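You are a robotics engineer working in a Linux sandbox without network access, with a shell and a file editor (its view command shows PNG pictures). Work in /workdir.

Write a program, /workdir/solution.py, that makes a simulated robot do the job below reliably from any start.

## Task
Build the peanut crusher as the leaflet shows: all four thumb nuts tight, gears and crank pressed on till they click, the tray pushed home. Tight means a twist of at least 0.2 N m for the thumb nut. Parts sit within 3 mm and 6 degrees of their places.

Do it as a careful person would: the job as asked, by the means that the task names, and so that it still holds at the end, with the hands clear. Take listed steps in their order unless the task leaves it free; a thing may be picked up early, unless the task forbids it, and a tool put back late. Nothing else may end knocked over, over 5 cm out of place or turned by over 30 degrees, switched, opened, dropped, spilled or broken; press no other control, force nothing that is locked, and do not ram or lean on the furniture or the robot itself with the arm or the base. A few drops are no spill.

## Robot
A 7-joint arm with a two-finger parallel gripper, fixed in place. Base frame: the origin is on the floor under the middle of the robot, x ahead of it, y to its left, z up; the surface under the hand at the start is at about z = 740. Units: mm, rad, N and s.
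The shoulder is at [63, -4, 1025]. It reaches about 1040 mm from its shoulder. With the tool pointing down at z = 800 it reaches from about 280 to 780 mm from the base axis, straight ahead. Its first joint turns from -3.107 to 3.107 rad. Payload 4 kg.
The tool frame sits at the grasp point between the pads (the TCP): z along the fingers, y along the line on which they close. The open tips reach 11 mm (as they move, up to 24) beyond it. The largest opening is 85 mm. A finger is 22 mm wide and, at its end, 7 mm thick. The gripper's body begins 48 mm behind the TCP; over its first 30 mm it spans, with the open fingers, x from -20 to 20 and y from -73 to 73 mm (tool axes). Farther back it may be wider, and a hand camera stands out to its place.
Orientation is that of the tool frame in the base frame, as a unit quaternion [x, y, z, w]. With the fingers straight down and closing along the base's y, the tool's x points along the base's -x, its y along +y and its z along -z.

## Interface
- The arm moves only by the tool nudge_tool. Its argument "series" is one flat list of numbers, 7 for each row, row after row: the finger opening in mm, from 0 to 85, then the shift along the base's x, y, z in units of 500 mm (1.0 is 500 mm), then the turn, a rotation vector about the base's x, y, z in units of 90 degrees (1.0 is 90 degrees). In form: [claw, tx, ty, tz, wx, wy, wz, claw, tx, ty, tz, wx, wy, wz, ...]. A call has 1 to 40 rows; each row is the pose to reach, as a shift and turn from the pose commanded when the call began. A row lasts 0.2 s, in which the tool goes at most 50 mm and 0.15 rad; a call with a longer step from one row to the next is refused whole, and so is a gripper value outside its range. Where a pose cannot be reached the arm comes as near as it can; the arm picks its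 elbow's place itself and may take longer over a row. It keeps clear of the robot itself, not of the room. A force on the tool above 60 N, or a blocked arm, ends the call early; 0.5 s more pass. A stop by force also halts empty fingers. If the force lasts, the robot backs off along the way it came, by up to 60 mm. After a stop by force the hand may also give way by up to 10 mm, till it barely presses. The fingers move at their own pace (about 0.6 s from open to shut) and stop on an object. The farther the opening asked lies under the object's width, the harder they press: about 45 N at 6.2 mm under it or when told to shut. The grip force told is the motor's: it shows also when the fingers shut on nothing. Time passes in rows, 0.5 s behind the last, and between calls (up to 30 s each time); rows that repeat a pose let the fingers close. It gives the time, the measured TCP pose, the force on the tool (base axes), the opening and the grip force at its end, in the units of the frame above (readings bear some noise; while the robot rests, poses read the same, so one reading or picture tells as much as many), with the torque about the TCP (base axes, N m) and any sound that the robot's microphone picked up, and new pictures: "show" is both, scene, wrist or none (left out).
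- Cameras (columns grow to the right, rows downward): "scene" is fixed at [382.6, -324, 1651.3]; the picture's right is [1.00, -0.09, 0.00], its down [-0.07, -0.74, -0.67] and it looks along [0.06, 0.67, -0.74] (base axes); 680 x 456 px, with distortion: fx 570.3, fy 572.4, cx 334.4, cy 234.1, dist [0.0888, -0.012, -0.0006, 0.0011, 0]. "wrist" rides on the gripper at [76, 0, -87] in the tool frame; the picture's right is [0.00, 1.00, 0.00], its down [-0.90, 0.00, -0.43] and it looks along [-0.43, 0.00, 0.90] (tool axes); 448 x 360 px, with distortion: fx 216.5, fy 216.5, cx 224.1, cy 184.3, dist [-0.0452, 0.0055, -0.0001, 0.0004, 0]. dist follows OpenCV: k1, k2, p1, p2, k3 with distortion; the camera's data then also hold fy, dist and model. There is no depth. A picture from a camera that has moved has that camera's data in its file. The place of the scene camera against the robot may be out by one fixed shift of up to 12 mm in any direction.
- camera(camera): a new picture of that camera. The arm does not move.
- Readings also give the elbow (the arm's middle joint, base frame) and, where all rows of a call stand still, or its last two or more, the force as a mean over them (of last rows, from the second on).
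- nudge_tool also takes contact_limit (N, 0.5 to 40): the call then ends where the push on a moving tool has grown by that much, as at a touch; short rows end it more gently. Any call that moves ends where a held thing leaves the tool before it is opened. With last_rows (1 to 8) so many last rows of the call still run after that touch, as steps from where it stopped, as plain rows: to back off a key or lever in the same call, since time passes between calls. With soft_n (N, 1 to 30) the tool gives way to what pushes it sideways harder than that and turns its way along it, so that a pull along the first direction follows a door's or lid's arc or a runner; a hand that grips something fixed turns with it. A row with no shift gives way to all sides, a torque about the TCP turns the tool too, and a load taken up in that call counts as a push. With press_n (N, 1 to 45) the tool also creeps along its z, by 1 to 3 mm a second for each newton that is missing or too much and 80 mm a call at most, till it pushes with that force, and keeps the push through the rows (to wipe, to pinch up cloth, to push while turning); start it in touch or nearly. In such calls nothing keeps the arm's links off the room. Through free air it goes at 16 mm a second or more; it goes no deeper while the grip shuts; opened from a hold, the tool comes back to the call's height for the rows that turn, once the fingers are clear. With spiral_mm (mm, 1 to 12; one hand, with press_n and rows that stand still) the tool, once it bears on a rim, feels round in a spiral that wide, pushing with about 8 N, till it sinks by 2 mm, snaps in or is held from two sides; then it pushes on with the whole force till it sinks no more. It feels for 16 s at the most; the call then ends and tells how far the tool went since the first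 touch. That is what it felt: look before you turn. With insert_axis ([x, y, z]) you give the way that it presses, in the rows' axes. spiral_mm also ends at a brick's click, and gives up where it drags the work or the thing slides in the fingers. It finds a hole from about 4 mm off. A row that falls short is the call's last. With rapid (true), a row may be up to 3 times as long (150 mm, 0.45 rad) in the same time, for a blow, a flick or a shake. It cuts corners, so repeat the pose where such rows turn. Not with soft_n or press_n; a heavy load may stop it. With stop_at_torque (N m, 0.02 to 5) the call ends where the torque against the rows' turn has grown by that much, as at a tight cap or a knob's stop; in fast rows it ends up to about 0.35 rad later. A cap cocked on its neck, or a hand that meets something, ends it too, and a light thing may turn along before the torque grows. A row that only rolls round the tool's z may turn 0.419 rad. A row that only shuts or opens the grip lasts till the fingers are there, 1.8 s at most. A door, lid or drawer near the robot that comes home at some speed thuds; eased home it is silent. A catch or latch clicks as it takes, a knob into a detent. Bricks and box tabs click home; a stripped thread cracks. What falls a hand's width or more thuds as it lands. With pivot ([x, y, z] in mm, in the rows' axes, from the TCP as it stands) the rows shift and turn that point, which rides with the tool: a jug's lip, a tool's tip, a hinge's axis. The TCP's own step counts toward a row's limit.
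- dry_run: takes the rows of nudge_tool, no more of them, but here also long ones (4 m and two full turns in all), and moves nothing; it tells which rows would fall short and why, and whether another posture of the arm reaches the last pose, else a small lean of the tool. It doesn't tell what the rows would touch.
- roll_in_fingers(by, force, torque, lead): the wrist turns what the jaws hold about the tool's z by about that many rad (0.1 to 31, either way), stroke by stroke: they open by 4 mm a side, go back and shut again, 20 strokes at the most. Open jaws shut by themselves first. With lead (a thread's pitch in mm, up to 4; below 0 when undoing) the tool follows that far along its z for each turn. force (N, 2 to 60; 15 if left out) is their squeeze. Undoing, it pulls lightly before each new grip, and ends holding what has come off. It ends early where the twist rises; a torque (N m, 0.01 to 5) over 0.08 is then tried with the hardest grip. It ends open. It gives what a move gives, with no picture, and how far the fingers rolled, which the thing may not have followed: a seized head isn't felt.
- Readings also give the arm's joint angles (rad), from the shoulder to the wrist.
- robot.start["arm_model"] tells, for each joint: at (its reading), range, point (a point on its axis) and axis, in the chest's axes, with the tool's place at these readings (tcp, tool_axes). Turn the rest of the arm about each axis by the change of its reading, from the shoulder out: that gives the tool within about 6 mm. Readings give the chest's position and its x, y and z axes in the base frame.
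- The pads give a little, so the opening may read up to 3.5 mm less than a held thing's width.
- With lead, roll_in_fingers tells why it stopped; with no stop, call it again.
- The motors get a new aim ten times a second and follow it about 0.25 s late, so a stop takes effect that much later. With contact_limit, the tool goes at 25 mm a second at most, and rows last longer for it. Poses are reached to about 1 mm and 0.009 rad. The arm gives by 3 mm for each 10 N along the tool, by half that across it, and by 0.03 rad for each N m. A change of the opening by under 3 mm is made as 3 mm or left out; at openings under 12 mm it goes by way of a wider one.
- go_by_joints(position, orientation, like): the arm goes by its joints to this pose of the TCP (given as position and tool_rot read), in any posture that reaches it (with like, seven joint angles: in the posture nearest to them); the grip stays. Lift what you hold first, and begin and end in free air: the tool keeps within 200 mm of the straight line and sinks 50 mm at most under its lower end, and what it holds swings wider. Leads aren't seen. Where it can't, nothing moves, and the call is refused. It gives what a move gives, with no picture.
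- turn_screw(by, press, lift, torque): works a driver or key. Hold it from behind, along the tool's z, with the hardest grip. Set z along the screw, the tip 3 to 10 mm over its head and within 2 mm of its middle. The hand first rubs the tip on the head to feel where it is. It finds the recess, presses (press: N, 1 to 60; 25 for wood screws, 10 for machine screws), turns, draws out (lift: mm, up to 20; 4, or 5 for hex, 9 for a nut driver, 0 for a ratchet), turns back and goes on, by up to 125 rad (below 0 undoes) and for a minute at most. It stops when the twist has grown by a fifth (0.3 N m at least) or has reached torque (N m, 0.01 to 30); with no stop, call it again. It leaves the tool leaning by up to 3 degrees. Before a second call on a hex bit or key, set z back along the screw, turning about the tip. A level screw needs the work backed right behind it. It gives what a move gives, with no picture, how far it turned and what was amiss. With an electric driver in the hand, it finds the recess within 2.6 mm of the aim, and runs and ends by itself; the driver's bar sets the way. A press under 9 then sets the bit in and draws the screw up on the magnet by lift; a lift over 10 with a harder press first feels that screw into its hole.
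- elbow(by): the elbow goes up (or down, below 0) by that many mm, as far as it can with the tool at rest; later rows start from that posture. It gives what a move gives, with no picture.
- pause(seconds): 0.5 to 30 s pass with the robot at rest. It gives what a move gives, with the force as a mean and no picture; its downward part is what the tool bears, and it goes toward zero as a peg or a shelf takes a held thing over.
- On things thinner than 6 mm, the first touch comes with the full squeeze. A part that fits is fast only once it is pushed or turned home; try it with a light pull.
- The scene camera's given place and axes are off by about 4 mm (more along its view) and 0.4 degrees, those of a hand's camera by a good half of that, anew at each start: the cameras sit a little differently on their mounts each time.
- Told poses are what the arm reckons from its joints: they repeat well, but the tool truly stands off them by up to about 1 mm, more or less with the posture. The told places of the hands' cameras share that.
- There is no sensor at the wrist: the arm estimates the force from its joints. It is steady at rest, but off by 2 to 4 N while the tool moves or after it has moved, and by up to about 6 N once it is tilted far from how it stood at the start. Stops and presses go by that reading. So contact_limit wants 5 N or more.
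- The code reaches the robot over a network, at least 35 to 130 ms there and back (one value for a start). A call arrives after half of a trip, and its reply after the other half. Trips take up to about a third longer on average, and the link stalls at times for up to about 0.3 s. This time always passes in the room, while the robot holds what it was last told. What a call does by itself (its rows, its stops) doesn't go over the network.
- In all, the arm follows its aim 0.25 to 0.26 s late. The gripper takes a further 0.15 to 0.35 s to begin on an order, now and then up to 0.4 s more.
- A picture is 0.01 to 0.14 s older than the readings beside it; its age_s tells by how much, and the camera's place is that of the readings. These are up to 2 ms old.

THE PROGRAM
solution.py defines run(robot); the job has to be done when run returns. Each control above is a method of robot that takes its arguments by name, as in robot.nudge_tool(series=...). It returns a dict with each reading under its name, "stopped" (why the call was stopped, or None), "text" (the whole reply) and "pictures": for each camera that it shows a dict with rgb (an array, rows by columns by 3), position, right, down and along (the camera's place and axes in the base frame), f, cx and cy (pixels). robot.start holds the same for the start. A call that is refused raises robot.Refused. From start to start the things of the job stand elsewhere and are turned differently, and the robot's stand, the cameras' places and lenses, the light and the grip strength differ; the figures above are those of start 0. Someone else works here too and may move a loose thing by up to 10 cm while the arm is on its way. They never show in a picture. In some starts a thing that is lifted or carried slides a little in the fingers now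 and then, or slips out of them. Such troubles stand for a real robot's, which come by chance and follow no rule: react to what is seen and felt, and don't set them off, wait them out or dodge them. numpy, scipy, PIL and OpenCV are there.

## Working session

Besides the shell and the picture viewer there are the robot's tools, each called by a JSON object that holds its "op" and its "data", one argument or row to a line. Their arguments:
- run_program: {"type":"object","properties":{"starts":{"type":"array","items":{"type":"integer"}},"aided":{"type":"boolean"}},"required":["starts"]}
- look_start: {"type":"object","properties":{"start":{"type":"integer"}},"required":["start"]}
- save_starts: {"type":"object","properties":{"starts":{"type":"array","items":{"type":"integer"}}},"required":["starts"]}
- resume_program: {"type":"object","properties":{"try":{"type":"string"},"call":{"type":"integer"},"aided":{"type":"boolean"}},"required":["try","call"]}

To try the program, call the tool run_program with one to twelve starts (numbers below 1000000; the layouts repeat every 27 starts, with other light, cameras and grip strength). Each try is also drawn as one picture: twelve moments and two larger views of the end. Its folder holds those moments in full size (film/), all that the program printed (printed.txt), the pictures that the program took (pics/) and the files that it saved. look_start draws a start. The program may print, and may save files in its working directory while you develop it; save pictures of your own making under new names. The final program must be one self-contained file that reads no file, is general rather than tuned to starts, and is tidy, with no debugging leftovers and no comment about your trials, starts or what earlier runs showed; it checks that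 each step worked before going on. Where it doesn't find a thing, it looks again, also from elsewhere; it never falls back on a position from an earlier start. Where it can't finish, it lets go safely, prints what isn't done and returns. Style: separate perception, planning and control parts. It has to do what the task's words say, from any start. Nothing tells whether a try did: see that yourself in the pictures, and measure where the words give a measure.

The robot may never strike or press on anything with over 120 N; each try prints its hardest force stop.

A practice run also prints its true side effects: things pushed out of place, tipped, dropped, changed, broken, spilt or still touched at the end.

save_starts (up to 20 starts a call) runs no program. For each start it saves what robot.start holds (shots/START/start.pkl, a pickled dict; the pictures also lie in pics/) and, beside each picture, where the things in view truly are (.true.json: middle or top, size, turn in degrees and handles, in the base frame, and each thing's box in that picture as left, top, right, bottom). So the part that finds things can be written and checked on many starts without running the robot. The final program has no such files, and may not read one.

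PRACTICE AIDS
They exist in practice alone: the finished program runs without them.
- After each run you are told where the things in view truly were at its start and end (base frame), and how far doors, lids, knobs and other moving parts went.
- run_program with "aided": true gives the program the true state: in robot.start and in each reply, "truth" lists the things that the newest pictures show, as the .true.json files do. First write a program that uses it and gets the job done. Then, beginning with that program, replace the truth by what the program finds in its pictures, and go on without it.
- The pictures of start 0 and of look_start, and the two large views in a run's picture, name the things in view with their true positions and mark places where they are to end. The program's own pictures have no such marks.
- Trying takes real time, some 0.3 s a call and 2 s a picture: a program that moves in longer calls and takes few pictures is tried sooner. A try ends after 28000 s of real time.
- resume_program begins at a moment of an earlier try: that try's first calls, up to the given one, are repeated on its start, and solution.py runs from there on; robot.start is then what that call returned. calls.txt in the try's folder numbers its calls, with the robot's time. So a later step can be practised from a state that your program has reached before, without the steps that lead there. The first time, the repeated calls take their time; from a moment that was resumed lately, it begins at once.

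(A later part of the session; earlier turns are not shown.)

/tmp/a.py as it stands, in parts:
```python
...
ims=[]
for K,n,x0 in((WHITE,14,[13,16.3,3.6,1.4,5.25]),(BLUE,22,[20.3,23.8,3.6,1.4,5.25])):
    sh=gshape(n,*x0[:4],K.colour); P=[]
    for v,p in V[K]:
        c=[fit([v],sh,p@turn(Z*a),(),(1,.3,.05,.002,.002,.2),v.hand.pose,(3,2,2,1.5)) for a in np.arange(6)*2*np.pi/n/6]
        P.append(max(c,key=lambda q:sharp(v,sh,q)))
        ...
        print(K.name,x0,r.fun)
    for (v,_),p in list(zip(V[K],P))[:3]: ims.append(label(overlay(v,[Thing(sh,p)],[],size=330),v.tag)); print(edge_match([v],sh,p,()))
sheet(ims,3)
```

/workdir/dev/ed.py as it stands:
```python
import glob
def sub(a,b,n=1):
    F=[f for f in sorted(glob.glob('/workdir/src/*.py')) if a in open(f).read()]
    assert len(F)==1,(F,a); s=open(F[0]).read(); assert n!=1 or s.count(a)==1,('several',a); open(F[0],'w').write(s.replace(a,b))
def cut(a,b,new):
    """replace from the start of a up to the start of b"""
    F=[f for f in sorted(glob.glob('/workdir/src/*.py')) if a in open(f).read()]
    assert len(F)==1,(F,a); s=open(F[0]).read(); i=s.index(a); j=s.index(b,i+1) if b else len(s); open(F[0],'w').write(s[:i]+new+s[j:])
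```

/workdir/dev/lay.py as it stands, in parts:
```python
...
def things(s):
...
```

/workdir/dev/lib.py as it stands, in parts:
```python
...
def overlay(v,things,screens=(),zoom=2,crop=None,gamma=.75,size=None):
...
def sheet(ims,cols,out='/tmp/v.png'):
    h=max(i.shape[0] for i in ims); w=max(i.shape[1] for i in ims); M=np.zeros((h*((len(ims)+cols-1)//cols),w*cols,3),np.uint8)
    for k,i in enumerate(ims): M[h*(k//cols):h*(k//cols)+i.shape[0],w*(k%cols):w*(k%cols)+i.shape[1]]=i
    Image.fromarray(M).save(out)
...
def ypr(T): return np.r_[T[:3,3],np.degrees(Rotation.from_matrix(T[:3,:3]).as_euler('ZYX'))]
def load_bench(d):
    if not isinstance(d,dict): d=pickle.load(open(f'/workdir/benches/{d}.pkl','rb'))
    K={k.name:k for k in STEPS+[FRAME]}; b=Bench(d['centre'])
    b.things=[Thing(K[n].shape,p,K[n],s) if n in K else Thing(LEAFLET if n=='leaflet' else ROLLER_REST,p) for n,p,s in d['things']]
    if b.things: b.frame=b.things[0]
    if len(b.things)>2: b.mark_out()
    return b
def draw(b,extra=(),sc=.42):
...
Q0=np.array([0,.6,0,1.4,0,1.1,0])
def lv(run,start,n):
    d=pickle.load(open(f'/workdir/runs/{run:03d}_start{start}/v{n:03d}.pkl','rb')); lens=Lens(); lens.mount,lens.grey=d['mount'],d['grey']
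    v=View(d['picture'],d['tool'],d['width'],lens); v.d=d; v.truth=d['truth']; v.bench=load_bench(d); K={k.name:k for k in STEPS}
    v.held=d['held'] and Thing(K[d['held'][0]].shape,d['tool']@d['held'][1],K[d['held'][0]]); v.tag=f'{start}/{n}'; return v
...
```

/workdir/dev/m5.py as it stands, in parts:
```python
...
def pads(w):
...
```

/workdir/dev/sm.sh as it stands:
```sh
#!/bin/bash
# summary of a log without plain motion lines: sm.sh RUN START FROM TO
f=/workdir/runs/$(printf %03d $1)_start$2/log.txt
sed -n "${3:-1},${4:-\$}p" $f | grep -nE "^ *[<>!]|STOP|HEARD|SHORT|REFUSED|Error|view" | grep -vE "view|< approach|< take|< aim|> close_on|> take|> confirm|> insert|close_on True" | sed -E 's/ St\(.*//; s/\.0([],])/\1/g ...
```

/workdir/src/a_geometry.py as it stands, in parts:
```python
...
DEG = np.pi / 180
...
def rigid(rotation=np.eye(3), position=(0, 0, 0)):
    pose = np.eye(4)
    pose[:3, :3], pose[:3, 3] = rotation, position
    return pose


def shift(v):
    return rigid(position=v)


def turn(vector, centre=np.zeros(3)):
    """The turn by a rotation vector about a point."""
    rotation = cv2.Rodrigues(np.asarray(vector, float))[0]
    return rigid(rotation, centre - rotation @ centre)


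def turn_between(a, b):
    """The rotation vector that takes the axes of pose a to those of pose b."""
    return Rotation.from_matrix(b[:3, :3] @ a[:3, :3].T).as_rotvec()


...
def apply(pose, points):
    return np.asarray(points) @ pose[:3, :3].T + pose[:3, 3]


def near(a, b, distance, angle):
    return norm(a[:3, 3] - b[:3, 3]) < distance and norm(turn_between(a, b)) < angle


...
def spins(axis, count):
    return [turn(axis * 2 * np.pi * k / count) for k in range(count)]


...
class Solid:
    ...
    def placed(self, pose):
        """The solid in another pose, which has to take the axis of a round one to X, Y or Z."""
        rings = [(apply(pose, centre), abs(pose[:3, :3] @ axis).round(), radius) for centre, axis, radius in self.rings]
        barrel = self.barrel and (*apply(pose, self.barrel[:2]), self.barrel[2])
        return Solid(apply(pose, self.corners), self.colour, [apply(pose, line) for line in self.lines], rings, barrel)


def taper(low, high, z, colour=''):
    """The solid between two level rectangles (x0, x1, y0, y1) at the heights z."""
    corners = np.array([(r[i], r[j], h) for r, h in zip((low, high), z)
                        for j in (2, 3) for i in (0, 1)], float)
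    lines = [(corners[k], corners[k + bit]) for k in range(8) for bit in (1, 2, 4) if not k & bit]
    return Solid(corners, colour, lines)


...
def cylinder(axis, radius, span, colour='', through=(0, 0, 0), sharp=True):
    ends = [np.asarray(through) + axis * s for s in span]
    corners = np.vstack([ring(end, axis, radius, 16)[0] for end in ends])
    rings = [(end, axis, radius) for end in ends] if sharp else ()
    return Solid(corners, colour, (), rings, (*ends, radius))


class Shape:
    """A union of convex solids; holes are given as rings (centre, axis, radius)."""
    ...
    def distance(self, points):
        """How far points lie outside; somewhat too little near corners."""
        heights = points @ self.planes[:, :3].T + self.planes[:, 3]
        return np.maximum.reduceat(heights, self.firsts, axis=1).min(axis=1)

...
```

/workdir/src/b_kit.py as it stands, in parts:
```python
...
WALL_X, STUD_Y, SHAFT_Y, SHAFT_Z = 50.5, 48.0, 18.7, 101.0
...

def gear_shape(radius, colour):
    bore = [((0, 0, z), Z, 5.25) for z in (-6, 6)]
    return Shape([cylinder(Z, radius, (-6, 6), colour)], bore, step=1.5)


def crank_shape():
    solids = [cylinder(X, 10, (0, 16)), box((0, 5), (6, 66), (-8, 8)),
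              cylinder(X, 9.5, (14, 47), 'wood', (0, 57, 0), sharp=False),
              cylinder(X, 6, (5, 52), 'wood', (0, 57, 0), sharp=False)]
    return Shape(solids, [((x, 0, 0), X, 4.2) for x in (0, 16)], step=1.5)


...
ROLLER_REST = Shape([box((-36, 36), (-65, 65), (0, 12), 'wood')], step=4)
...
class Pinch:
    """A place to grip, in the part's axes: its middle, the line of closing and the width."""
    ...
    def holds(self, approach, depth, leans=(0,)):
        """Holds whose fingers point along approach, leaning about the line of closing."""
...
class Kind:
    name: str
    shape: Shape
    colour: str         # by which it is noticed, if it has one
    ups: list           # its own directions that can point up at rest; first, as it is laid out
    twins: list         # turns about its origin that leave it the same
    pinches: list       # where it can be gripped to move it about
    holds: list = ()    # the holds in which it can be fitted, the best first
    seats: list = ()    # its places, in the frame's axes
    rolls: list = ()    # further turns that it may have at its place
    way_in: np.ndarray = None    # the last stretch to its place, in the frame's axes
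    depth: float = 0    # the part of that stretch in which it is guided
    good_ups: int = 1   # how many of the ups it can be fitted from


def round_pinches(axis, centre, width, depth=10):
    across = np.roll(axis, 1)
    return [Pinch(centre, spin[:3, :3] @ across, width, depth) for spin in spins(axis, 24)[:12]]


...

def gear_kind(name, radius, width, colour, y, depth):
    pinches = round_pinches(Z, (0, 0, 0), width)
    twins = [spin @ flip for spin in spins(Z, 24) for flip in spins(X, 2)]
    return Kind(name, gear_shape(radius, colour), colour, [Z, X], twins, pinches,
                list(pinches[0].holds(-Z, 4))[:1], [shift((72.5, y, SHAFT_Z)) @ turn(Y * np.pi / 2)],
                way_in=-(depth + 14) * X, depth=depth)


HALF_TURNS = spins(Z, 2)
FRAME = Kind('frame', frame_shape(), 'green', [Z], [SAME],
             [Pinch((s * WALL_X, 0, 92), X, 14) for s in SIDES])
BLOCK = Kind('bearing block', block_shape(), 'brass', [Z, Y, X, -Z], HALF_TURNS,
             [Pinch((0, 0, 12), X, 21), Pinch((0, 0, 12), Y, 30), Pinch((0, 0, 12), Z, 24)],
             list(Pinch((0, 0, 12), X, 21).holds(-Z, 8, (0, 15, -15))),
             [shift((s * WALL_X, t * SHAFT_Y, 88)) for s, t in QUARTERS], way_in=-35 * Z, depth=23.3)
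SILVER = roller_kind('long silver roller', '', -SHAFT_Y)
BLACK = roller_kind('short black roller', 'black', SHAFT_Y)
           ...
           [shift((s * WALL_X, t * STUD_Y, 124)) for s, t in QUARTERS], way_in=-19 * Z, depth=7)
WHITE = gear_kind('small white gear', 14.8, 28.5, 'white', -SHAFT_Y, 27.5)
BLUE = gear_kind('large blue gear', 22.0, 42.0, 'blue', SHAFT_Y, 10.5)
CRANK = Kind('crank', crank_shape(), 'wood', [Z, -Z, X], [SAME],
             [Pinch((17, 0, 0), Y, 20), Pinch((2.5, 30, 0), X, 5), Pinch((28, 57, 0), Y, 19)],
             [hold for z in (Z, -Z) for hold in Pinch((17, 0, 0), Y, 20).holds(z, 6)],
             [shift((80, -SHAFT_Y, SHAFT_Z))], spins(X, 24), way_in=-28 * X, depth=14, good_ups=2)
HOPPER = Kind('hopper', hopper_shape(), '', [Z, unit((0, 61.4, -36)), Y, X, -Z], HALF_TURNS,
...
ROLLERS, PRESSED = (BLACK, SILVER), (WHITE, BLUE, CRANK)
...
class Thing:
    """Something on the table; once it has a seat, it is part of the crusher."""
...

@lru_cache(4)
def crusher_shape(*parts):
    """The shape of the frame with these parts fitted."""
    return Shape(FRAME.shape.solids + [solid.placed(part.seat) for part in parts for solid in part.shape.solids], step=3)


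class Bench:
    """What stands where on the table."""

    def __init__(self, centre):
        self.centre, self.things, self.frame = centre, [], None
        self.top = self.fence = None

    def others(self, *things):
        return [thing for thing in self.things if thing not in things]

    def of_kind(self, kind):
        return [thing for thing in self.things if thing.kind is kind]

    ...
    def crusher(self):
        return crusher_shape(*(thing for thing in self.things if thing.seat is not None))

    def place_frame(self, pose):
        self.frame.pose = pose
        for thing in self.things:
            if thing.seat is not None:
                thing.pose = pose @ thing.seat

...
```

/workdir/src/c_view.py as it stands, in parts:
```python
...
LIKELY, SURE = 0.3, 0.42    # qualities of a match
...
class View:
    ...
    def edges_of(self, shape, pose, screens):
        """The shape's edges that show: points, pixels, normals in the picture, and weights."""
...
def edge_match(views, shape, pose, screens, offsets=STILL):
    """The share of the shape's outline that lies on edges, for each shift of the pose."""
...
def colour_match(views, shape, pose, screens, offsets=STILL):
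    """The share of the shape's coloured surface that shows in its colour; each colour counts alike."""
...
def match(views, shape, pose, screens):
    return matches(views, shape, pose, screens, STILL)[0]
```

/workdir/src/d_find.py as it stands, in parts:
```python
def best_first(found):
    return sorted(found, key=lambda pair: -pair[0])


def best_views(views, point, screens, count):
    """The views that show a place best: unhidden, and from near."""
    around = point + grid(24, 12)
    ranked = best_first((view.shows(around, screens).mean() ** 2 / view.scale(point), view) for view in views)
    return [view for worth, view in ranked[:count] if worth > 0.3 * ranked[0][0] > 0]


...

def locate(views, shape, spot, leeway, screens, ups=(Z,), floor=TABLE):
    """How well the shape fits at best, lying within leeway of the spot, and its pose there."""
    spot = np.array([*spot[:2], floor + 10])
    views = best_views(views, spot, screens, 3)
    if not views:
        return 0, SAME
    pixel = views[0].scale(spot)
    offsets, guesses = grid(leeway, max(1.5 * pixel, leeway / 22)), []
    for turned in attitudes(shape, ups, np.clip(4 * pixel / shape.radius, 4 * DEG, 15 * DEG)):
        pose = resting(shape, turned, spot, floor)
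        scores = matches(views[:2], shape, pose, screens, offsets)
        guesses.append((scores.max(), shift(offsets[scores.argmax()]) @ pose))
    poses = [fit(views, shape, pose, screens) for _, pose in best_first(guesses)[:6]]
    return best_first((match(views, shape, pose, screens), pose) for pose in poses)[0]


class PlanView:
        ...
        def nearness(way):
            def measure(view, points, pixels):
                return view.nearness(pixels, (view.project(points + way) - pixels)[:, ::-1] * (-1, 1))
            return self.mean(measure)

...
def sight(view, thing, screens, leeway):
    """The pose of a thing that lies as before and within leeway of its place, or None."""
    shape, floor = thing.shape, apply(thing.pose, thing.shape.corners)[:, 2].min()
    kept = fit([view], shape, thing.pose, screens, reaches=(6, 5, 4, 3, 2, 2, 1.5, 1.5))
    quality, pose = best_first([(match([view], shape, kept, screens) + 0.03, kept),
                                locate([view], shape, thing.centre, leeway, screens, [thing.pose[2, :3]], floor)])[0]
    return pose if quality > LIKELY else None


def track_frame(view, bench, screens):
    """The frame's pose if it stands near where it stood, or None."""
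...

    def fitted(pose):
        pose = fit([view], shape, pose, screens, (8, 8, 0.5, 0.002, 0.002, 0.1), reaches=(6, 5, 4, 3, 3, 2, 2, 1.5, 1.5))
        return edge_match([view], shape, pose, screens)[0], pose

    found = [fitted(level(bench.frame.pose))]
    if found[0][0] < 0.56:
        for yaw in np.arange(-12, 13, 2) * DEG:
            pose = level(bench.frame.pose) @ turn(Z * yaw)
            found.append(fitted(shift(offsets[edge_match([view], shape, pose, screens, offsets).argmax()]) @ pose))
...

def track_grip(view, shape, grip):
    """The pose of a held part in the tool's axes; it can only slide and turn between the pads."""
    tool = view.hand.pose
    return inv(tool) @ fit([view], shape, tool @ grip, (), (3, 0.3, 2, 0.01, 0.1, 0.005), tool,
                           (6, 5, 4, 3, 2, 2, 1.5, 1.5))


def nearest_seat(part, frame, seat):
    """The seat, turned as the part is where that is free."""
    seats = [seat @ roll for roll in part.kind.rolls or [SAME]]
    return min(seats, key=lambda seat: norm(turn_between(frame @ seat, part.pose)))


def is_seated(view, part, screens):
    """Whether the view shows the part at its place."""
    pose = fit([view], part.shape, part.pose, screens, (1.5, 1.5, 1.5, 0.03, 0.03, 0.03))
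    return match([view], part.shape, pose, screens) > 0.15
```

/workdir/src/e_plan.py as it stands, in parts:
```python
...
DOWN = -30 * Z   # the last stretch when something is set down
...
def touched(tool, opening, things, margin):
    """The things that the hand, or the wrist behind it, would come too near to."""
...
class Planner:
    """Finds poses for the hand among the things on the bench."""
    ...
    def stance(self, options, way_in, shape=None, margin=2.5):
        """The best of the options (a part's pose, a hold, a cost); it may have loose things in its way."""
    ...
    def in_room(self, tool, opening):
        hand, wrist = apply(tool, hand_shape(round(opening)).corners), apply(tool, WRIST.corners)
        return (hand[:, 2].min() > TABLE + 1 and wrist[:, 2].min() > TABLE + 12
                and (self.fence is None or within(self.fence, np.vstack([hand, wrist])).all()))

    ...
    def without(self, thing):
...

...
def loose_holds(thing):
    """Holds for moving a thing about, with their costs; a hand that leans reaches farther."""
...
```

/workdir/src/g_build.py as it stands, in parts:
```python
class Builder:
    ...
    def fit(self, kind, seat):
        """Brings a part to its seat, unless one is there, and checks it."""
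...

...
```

View /tmp/v.png

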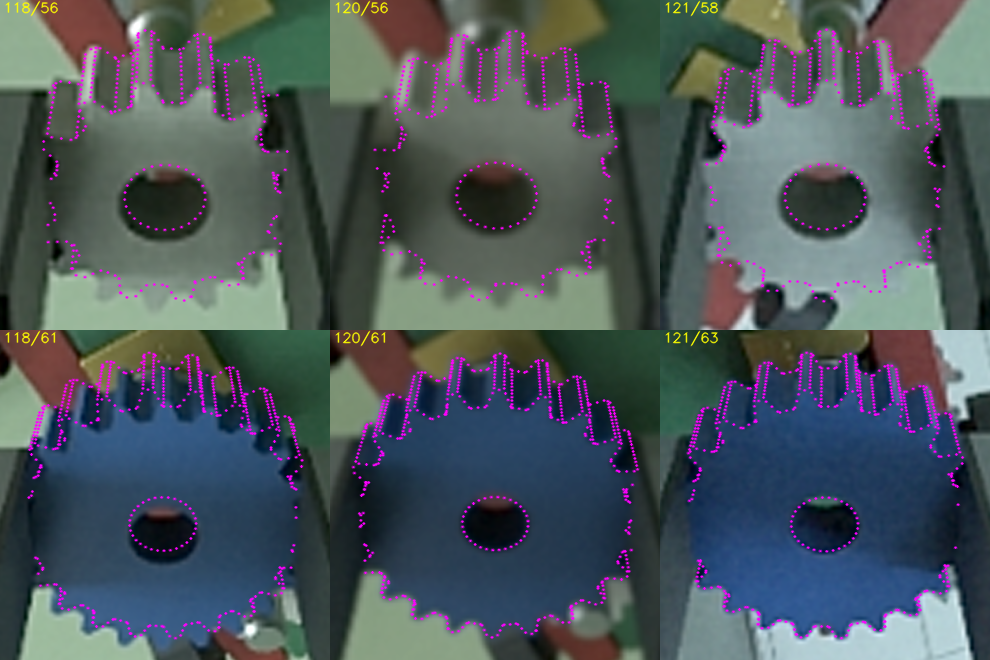

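```bash
cd /workdir/dev && sed -i 's/(WHITE,14,\[13,16.3,3.6,1.4,5.25\]),(BLUE,22,\[20.3,23.8,3.6,1.4,5.25\])/(WHITE,15,[13.9,16.8,3.8,1.5,5.25]),(BLUE,22,[21,23.85,3.8,1.5,5.25])/; s/c=\[fit(\[v\],sh,p@turn(Z\*a),/c=[fit([v],sh,shift(dx*v.hand.pose[:3,0])@p@turn(Z*a),/; s/2\*np.pi\/n\/6\]/2*np.pi\/n\/6 for dx in(-2,0,2)]/; s/print(edge_match(\[v\],sh,p,()))/print(edge_match([v],sh,p,()),(inv(v.hand.pose)@p)[:3,3])/' /tmp/a.py && python3 /tmp/a.py
```

```text
small white gear [13.84 16.81  3.88  1.63  5.29] -0.7811393964471837
small white gear [13.87 16.82  3.78  1.64  5.29] -0.7834501188062409
[0.72] [-2.   -0.1  20.23]
[0.66] [ 0.52 -0.23 20.55]
[0.71] [-0.69  0.03 19.42]
large blue gear [21.05 23.93  3.87  1.54  5.36] -0.7519723834101286
large blue gear [21.11 23.96  3.89  1.5   5.32] -0.7583569377248703
[0.68] [-2.59 -0.03 19.06]
[0.59] [-1.52 -0.22 18.12]
[0.69] [-1.89  0.05 18.13]
```

```bash
cd /workdir/dev && python3 - <<'E'
from ed import *
cut('def gear_shape','def crank_shape','''def gear_shape(teeth, root, colour):
    tooth = taper((-6, 6, -1.9, 1.9), (-6, 6, -0.8, 0.8), (root - 0.4, root + 2.9), colour)
    solids = [tooth.placed(spin @ turn(Y * np.pi / 2)) for spin in spins(Z, teeth)]
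    bore = [((0, 0, z), Z, 5.3) for z in (-6, 6)]
    return Shape([cylinder(Z, root, (-6, 6), colour)] + solids, bore, step=1.4)


''')
cut('def gear_kind','HALF_TURNS = ','''def gear_kind(name, teeth, root, colour, y, depth):
    pinches = round_pinches(Z, (0, 0, 0), 2 * root + 0.5)
    twins = [spin @ flip for spin in spins(Z, teeth) for flip in spins(X, 2)]
    return Kind(name, gear_shape(teeth, root, colour), colour, [Z, X], twins, pinches,
                list(pinches[0].holds(-Z, 4))[:1], [shift((72.5, y, SHAFT_Z)) @ turn(Y * np.pi / 2)],
                way_in=-(depth + 14) * X, depth=depth, axle=Z)


''')
sub("gear_kind('small white gear', 14.8, 28.5,","gear_kind('small white gear', 15, 13.9,")
sub("gear_kind('large blue gear', 22.0, 42.0,","gear_kind('large blue gear', 22, 21.0,")
sub("    good_ups: int = 1 ","    axle: np.ndarray = None    # the axis about which it may spin at its place\n    good_ups: int = 1 ")
sub("[hold for z in (Z, -Z) for hold in Pinch((17, 0, 0), Y, 20).holds(z, 6)]","[hold for z in (Z, -Z) for hold in Pinch((19, 0, 0), Y, 20).holds(z, 6)]")
sub("[Pinch((17, 0, 0), Y, 20), Pinch((2.5","[Pinch((19, 0, 0), Y, 20), Pinch((2.5")
sub("depth=14, good_ups=2)","depth=14, axle=X, good_ups=2)")
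cut('@lru_cache(4)\ndef crusher_shape','class Bench','')
sub('''        return crusher_shape(*(thing for thing in self.things if thing.seat is not None))
''','''        """The shape of the frame with what is fitted to it."""
        fitted = [solid.placed(thing.seat) for thing in self.things if thing.seat is not None
                  for solid in thing.shape.solids]
        return Shape(FRAME.shape.solids + fitted, step=3)
''')
sub('''    poses = [fit(views, shape, pose, screens) for _, pose in best_first(guesses)[:6]]
    return best_first((match(views, shape, pose, screens), pose) for pose in poses)[0]
''','''
    def fitted(pose):
        pose = fit(views, shape, pose, screens)
        return match(views, shape, pose, screens), pose

    best = best_first(fitted(pose) for _, pose in best_first(guesses)[:6])[0]
    return best_first([best, fitted(turn(Z * np.pi, best[1][:3, 3]) @ best[1])])[0]
''')
cut('def track_grip','def nearest_seat','''def track_grip(view, shape, grip):
    """The pose of a held part in the tool's axes, and how sure it is; it can only slide and turn between the pads."""
    tool, found = view.hand.pose, []
    slides = np.array([(x, 0, z) for x in range(-9, 10) for z in range(-6, 10)], float)
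    for angle in np.arange(-20, 21, 4) * DEG:
        pose = tool @ turn(Y * angle, 12 * Z) @ grip
        offsets = slides @ tool[:3, :3].T
        scores = edge_match([view], shape, pose, (), offsets) - 0.008 * norm(slides, axis=1) - 0.3 * abs(angle)
        found.append((scores.max(), shift(offsets[scores.argmax()]) @ pose))
    poses = [fit([view], shape, pose, (), (2, 0.3, 1, 0.01, 0.1, 0.005), tool)
             for pose in [tool @ grip] + [pose for _, pose in best_first(found)[:2]]]
    quality, pose = best_first((edge_match([view], shape, pose, ())[0] + 0.04 * (pose is poses[0]), pose)
                               for pose in poses)[0]
    return inv(tool) @ pose if quality > LIKELY else None


''')
sub("The pose of a held part in the tool's axes, and how sure it is; it can only slide and turn between the pads.","The pose of a held part in the tool's axes, or None; it can only slide and turn between the pads.")
cut('def is_seated',None,'''def seat_in_view(view, part, frame, screens):
    """The part's seat, spun about its axle as the view shows it; None if the part does not show there."""
    seats = [part.seat] if part.kind.axle is None else [part.seat @ spin for spin in spins(part.kind.axle, 90)]
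    seat = max(seats, key=lambda seat: edge_match([view], part.shape, frame @ seat, screens)[0])
    pose = fit([view], part.shape, frame @ seat, screens, (1.5, 1.5, 1.5, 0.03, 0.03, 0.03))
    seen = edge_match([view], part.shape, pose, screens)[0] > LIKELY and near(pose, frame @ seat, 5, 0.14)
    return seat if seen else None


''')
E
cat > /tmp/a.py <<'E'
exec(open('/workdir/dev/lib.py').read())
import re,collections
R=collections.defaultdict(list); t0=time.time()
for s in (118,120,121,122,123):
    L=open(f'/workdir/runs/025_start{s}/log.txt').read()
    for n in [int(n) for n in re.findall(r'view (\d+)\n *< sight',L)]:
        v=lv(25,s,n)
        for K in (WHITE,BLUE,SILVER):
            for t in v.bench.of_kind(K):
                if t.loose and norm(apply(inv(v.hand.pose),t.centre)-(0,0,85))<35:
                    scr=v.bench.others(t); p=sight(v,t,scr,25)
                    R['sight '+K.name].append(f'{s}/{n}:'+('None' if p is None else f'{edge_match([v],t.shape,p,scr)[0]:.2f},{colour_match([v],t.shape,p,scr)[0]:.2f}'+(f' yaw{ypr(p)[3]:.0f}' if K is SILVER else '')))
    for n,name in re.findall(r'> confirm ([a-z ]+)@.*\n *view (\d+)',L) and [(int(b),a) for a,b in re.findall(r'> confirm ([a-z ]+)@.*\n *view (\d+)',L)]:
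        v=lv(25,s,n); part=[t for t in v.bench.things if t.kind and t.kind.name==name and not t.loose][-1]; F=track_frame(v,v.bench,[]); v.bench.place_frame(F); scr=v.bench.others(part)
        seat=seat_in_view(v,part,F,scr); p=fit([v],part.shape,F@(part.seat if seat is None else seat),scr,(1.5,1.5,1.5,.03,.03,.03))
        R['seat '+name].append(('' if seat is not None else f'NO{s}/{n} ')+f'{edge_match([v],part.shape,p,scr)[0]:.2f}')
for k,v in R.items(): print(k,' '.join(v))
print(time.time()-t0)
E
python3 /tmp/a.py
```

```text
sight long silver roller 118/32:0.65,1.00 yaw-44 120/34:0.61,1.00 yaw-40 121/27:0.55,1.00 yaw-49 122/33:0.52,1.00 yaw-64 123/30:0.57,1.00 yaw-94
sight small white gear 118/55:0.70,0.55 120/55:0.57,0.59 121/54:0.67,0.50 121/55:0.67,0.52 121/57:0.69,0.56 122/10:0.63,0.53 122/56:0.68,0.56 123/51:0.69,0.63
sight large blue gear 118/60:0.57,0.90 120/60:0.47,0.89 121/62:0.56,0.93 123/56:0.53,0.89
seat bearing block 0.76 0.75 0.76 0.73 0.73 0.72 0.72 0.72 0.74 0.77 0.70 0.73 0.74 0.76 0.70 0.73 0.73 0.70 0.74 0.75
seat short black roller 0.57 0.48 0.57 0.59 0.52
seat long silver roller 0.66 0.65 0.64 0.56 0.61
seat clamp bar 0.75 0.74 0.73 0.72 0.78 0.78 0.72 0.71 0.75 0.74
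seat thumb nut 0.73 0.78 0.74 0.82 0.74 0.63 0.67 0.75 0.80 0.81 0.69 0.77 0.68 0.74 0.71 0.69 0.77 0.79 0.71 0.80
seat small white gear 0.67 0.60 0.64 NO122/58 0.23 0.62
seat large blue gear 0.58 0.52 0.55 0.45
seat crank 0.49 0.50 0.61 0.55
81.29188847541809
```

```bash
cd /workdir/dev && cat > /tmp/a.py <<'E'
exec(open('/workdir/dev/lib.py').read())
import re,collections
R=collections.defaultdict(list); t0=time.time()
for run,s in [(25,s) for s in (118,120,121,122,123)]+[(24,s) for s in (113,114,116,117)]:
    L=open(f'/workdir/runs/{run:03d}_start{s}/log.txt').read()
    for n in [int(n) for n in re.findall(r'view (\d+)\n *< sight',L)]:
        v=lv(run,s,n)
        for K in ROLLERS:
            for t in v.bench.of_kind(K):
                if t.loose and norm(apply(inv(v.hand.pose),t.centre)-(0,0,85))<35:
                    scr=v.bench.others(t); p=sight(v,t,scr,25); q=fit([v],t.shape,p@turn(Z*np.pi),scr)
                    R['sight '+K.name].append(f'{s}:{match([v],t.shape,p,scr):.2f}/{match([v],t.shape,q,scr):.2f}')
    V=[lv(run,s,n) for n in range(6)]; w=lv(run,s,10); b=w.bench
    for v in V: v.lens=w.lens
    for K in ROLLERS:
        t=b.of_kind(K)[0]; scr=[x for x in b.others(t) if x.shape is not ROLLER_REST]; vs=best_views(V,t.centre,scr,3); p=t.pose
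        if K is SILVER: p=min((b.of_kind(BLACK)[0].pose@shift((0,d,0)) for d in(71,-71)),key=lambda p:norm((p-t.pose)[:3,3]))
        p=fit(vs,t.shape,p,scr); q=fit(vs,t.shape,p@turn(Z*np.pi),scr)
        R['survey '+K.name].append(f'{s}:{match(vs,t.shape,p,scr):.2f}/{match(vs,t.shape,q,scr):.2f}')
    for n in [int(n) for n in re.findall(r'view (\d+)\n *< track_grip',L)]:
        v=lv(run,s,n); g0=v.d['held'][1]; g=track_grip(v,v.held.shape,g0)
        if run==25 and v.held.kind in (WHITE,BLUE): continue
        if g is None or not near(g,g0,1.8,.05): R['grip'].append(f'{s}/{n} {v.held.kind.name} '+('None' if g is None else f'{(g-g0)[:3,3].round(1)} {turn_between(g0,g)[1]/DEG:.0f} q{edge_match([v],v.held.shape,v.hand.pose@g,())[0]:.2f}')+';')
for k,v in R.items(): print(k,' '.join(v))
print(time.time()-t0)
E
python3 /tmp/a.py; ./sm.sh 25 119 | tail -22 | cut -c1-150
```

```text
sight short black roller 118:0.65/0.60 120:0.59/0.56 121:0.66/0.59 122:0.64/0.53 123:0.61/0.55 123:0.63/0.57 113:0.58/0.52 114:0.66/0.52 116:0.59/0.54 117:0.64/0.59
sight long silver roller 118:0.65/0.53 120:0.61/0.46 121:0.55/0.49 122:0.52/0.52 123:0.57/0.49 113:0.53/0.38 114:0.67/0.48 116:0.58/0.42 117:0.63/0.51
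survey short black roller 118:0.62/0.60 120:0.58/0.56 121:0.57/0.52 122:0.60/0.56 123:0.55/0.57 113:0.59/0.58 114:0.61/0.55 116:0.57/0.53 117:0.57/0.55
survey long silver roller 118:0.53/0.48 120:0.46/0.41 121:0.53/0.45 122:0.51/0.46 123:0.48/0.52 113:0.43/0.43 114:0.48/0.45 116:0.43/0.43 117:0.52/0.51
grip 118/66 crank [-1.1  0.3  1.9] -7 q0.65; 121/68 crank [-3.9 -0.5  1.1] 3 q0.63; 123/13 bearing block [ 0.2 -0.  -1.8] -1 q0.71; 123/24 bearing block [-1.8 -0.2 -1. ] -0 q0.77; 123/84 crank [-0.8  0.   1.1] -4 q0.64; 113/56 thumb nut None; 114/14 bearing block [-0.1  0.1 -2.2] -0 q0.78; 114/31 long silver roller [ 0.4  0.  -1.8] -1 q0.66; 114/34 clamp bar [ 0.4 -0.2 -1.8] -1 q0.78; 114/40 thumb nut [ 0.7 -0.2 -1.1] 3 q0.75;
28.27144455909729
174: < track_frame [404,-166.5,740.3,104.2,0,0] q 0.73  yaw 104.0 err [0.1,0.5,0.8]
177: #108 t207 9r o14 d[0,-0.1,-30.2] err[0.2,-0.2,3.7] {'contact_limit': 8} p[399,-220.4,857.1] F[-0.2,-1.3,2.1] w20.9 STOP r 9: touch
182: < track_frame [404.4,-166.4,740,104.2,0,0] q 0.76  yaw 104.0 err [0.4,0.6,0.5]
183: < is_seated True q 0.77 off [0.1,-0.1,1] [1.4,-0.6,-0.1]  yaw 104.0 err [-0.3,0,-0.1]
184:> fit bearing block [-50.5,-18.7,88,0,0,0]
190: < sight [645.2,433.5,740.2,63.5,0,0] q 0.66 moved [-0.4,-1.2,0]  yaw 64.0 err [0.2,0.5,0.2]
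204: < track_grip [8.8,0,29.3,-90,-0.2,156.2] q 0.70 slid [3.43,0.04,-0.78] [-0.2,8.8,0]
205: < track_frame [404.3,-166.7,740.2,104.2,0,0] q 0.72  yaw 104.0 err [0.3,0.3,0.7]
206: ! aim Setback the bearing block has slid in the fingers
207: ! insert Setback the bearing block has slid in the fingers
208:! fit Setback the bearing block has slid in the fingers
209:> put_down
212: #126 t238 14r o14 d[-16.2,371.8,-48.8] err[39.1,-213.3,28.2] p[681.9,221.4,828.7] F[0,-0.4,0.5] w10.8 STOP r 6: the held thing left the tool; the
213:! put_down Setback a part slipped out of the fingers
214:> search bearing block
221: < find_parts [bearing block@[686.6,66.5,750.8,162.2,-90,-118.5]] 
229:> fit bearing block [-50.5,-18.7,88,0,0,0]
230: > set_aside bearing block@[686.7,66.8,750.9,88.8,-90,-46.1]
231: < plan_shift None 
232: ! set_aside Impasse can't get hold of a bearing block
233:! fit Impasse can't get hold of a bearing block
234:> retire
```

```bash
cd /workdir/dev && python3 - <<'E'
from ed import *
sub('''
    def fitted(pose):
        pose = fit(views, shape, pose, screens)
        return match(views, shape, pose, screens), pose

    best = best_first(fitted(pose) for _, pose in best_first(guesses)[:6])[0]
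    return best_first([best, fitted(turn(Z * np.pi, best[1][:3, 3]) @ best[1])])[0]
''','''    poses = [fit(views, shape, pose, screens) for _, pose in best_first(guesses)[:6]]
    return right_way_round(views, shape, max(poses, key=lambda pose: match(views, shape, pose, screens)), screens)
''')
sub('''def locate(views''','''def right_way_round(views, shape, pose, screens):
    """The pose or its half turn, with its match. Where both match alike, the edges that differ decide."""
    def distinct(pose, rival):
        found, length = 0, 5
        for view in views:
            points, pixels, normals, weights = view.edges_of(shape, pose, screens)
            weights = weights * (abs(shape.distance(apply(inv(rival), points))) > 2)
            found, length = found + view.nearness(pixels, normals) @ weights, length + weights.sum()
        return found / length

    poses = pose, fit(views, shape, turn(Z * np.pi, pose[:3, 3]) @ pose, screens)
    qualities = [match(views, shape, pose, screens) for pose in poses]
    lead = qualities[1] - qualities[0]
    if abs(lead) < 0.1:
        lead = distinct(*poses[::-1]) - distinct(*poses) - 0.02
    return qualities[int(lead > 0)], poses[int(lead > 0)]


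def locate(views''')
cut('''    quality, pose = best_first([(match([view], shape, kept''','''    return pose if quality > LIKELY''','''    kept, found = (right_way_round([view], shape, kept, screens),
                   locate([view], shape, thing.centre, leeway, screens, [thing.pose[2, :3]], floor))
    quality, pose = kept if kept[0] > found[0] - 0.03 else found
''')
E
cat > /tmp/a.py <<'E'
exec(open('/workdir/dev/lib.py').read())
import re,collections
def distinct(views,shape,pose,rival,screens):
        found, length = 0, 5
        for view in views:
            points, pixels, normals, weights = view.edges_of(shape, pose, screens)
            weights = weights * (abs(shape.distance(apply(inv(rival), points))) > 2)
            found, length = found + view.nearness(pixels, normals) @ weights, length + weights.sum()
        return found / length
R=collections.defaultdict(list); t0=time.time()
for run,s in [(25,s) for s in (118,120,121,122,123)]+[(24,s) for s in (113,114,116,117)]:
    L=open(f'/workdir/runs/{run:03d}_start{s}/log.txt').read()
    for n in [int(n) for n in re.findall(r'view (\d+)\n *< sight',L)]:
        v=lv(run,s,n)
        for K in ROLLERS:
            for t in v.bench.of_kind(K):
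                if t.loose and norm(apply(inv(v.hand.pose),t.centre)-(0,0,85))<35:
                    scr=v.bench.others(t); p=sight(v,t,scr,25); q=fit([v],t.shape,p@turn(Z*np.pi),scr)
                    R['sight '+K.name].append(f'{s}:{distinct([v],t.shape,p,q,scr):.2f}/{distinct([v],t.shape,q,p,scr):.2f}'+'F'*int(p[:3,0]@t.pose[:3,0]<0))
    V=[lv(run,s,n) for n in range(6)]; w=lv(run,s,10); b=w.bench
    for v in V: v.lens=w.lens
    for K in ROLLERS:
        t=b.of_kind(K)[0]; scr=[x for x in b.others(t) if x.shape is not ROLLER_REST]; vs=best_views(V,t.centre,scr,3); p=t.pose
        if K is SILVER: p=min((b.of_kind(BLACK)[0].pose@shift((0,d,0)) for d in(71,-71)),key=lambda p:norm((p-t.pose)[:3,3]))
        p=fit(vs,t.shape,p,scr); q=fit(vs,t.shape,p@turn(Z*np.pi),scr)
        R['survey '+K.name].append(f'{s}:{distinct(vs,t.shape,p,q,scr):.2f}/{distinct(vs,t.shape,q,p,scr):.2f}')
for k,v in R.items(): print(k,' '.join(v))
v=lv(25,119,len(glob.glob('/workdir/runs/025_start119/v*.pkl'))-1); b=v.bench
t=Thing(BLOCK.shape,rigid(Rotation.from_euler('ZYX',[88.8,-90,-46.1],degrees=True).as_matrix(),(686.7,66.8,750.9)),BLOCK); b.things.append(t)
P=Planner(b.things,b.fence,Q0).without(t); H=list(loose_holds(t)); print(len(H),t.pose[2,:3])
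for h,c in H[::1]:
    st=P.stance([(t.pose,h,c)],DOWN,t.shape)
    if st: print(ypr(st.tool).round(),h.width,round(st.cost,1),len(st.blockers),end=' | ')
E
python3 /tmp/a.py
```

```text
sight short black roller 118:0.47/0.18 120:0.36/0.06 121:0.55/0.03 122:0.63/0.12 123:0.48/0.05F 123:0.46/0.07 113:0.37/0.05 114:0.66/0.09 116:0.36/0.05 117:0.51/0.17
sight long silver roller 118:0.65/0.30 120:0.61/0.10 121:0.40/0.07 122:0.31/0.08F 123:0.44/0.14 113:0.54/0.05 114:0.58/0.05 116:0.53/0.04 117:0.59/0.24
survey short black roller 118:0.34/0.23 120:0.26/0.22 121:0.28/0.07 122:0.28/0.17 123:0.24/0.33 113:0.30/0.21 114:0.36/0.05 116:0.33/0.12 117:0.33/0.11
survey long silver roller 118:0.38/0.12 120:0.37/0.15 121:0.31/0.09 122:0.33/0.10 123:0.21/0.42 113:0.30/0.16 114:0.24/0.07 116:0.29/0.14 117:0.34/0.13
44 [ 1. -0.  0.]
```

```bash
cd /workdir/dev && cat > /tmp/a.py <<'E'
exec(open('/workdir/dev/lib.py').read())
v=lv(25,119,len(glob.glob('/workdir/runs/025_start119/v*.pkl'))-1); b=v.bench
b=load_bench(11); b2=v.bench; b2.top,b2.fence=b.top,b.fence; b=b2
t=Thing(BLOCK.shape,rigid(Rotation.from_euler('ZYX',[88.8,-90,-46.1],degrees=True).as_matrix(),(686.7,66.8,750.9)),BLOCK); b.things.append(t)
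P=Planner(b.things,b.fence,Q0).without(t); H=list(loose_holds(t))
for h,c in H[::4]:
    T=t.pose@h.tool
    print(ypr(T).round(),h.width,P.in_room(T,h.width),P.in_room(T@shift(-70*Z),h.width),[x.kind.name if x.kind else 'fixed' for x in touched(T,h.width+7,P.things,2.5)],bool(touched(T,h.width+7,[t],.3)))
sheet([draw(b),overlay(v,b.things,b.things,1.1)],2)
E
python3 /tmp/a.py
```

```text
[ 671.   53.  766. -137.   50. -180.] 30 False True ['catch tray', 'fixed'] False
[ 674.   55.  768. -137.   30. -180.] 30 True True ['catch tray', 'fixed'] False
[ 677.   58.  768. -137.   10. -180.] 30 True True ['catch tray', 'fixed'] False
[ 679.   60.  768. -137.  -10. -180.] 30 True True ['catch tray', 'fixed'] False
[ 682.   62.  768. -137.  -30. -180.] 30 True True ['catch tray', 'fixed'] False
[ 684.   65.  766. -137.  -50. -180.] 30 False False ['catch tray', 'fixed'] False
[683.  54. 768. -47.  40. 180.] 24 True True ['catch tray', 'fixed'] False
[680.  56. 769. -47.  20. 180.] 24 True True ['catch tray', 'fixed'] False
[678.  59. 767. -47.   0. 180.] 24 True True ['catch tray', 'fixed'] False
[675.  61. 769. -47. -20. 180.] 24 True True ['catch tray', 'fixed'] False
[673.  64. 768. -47. -40. 180.] 24 True True ['catch tray', 'fixed'] False
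```

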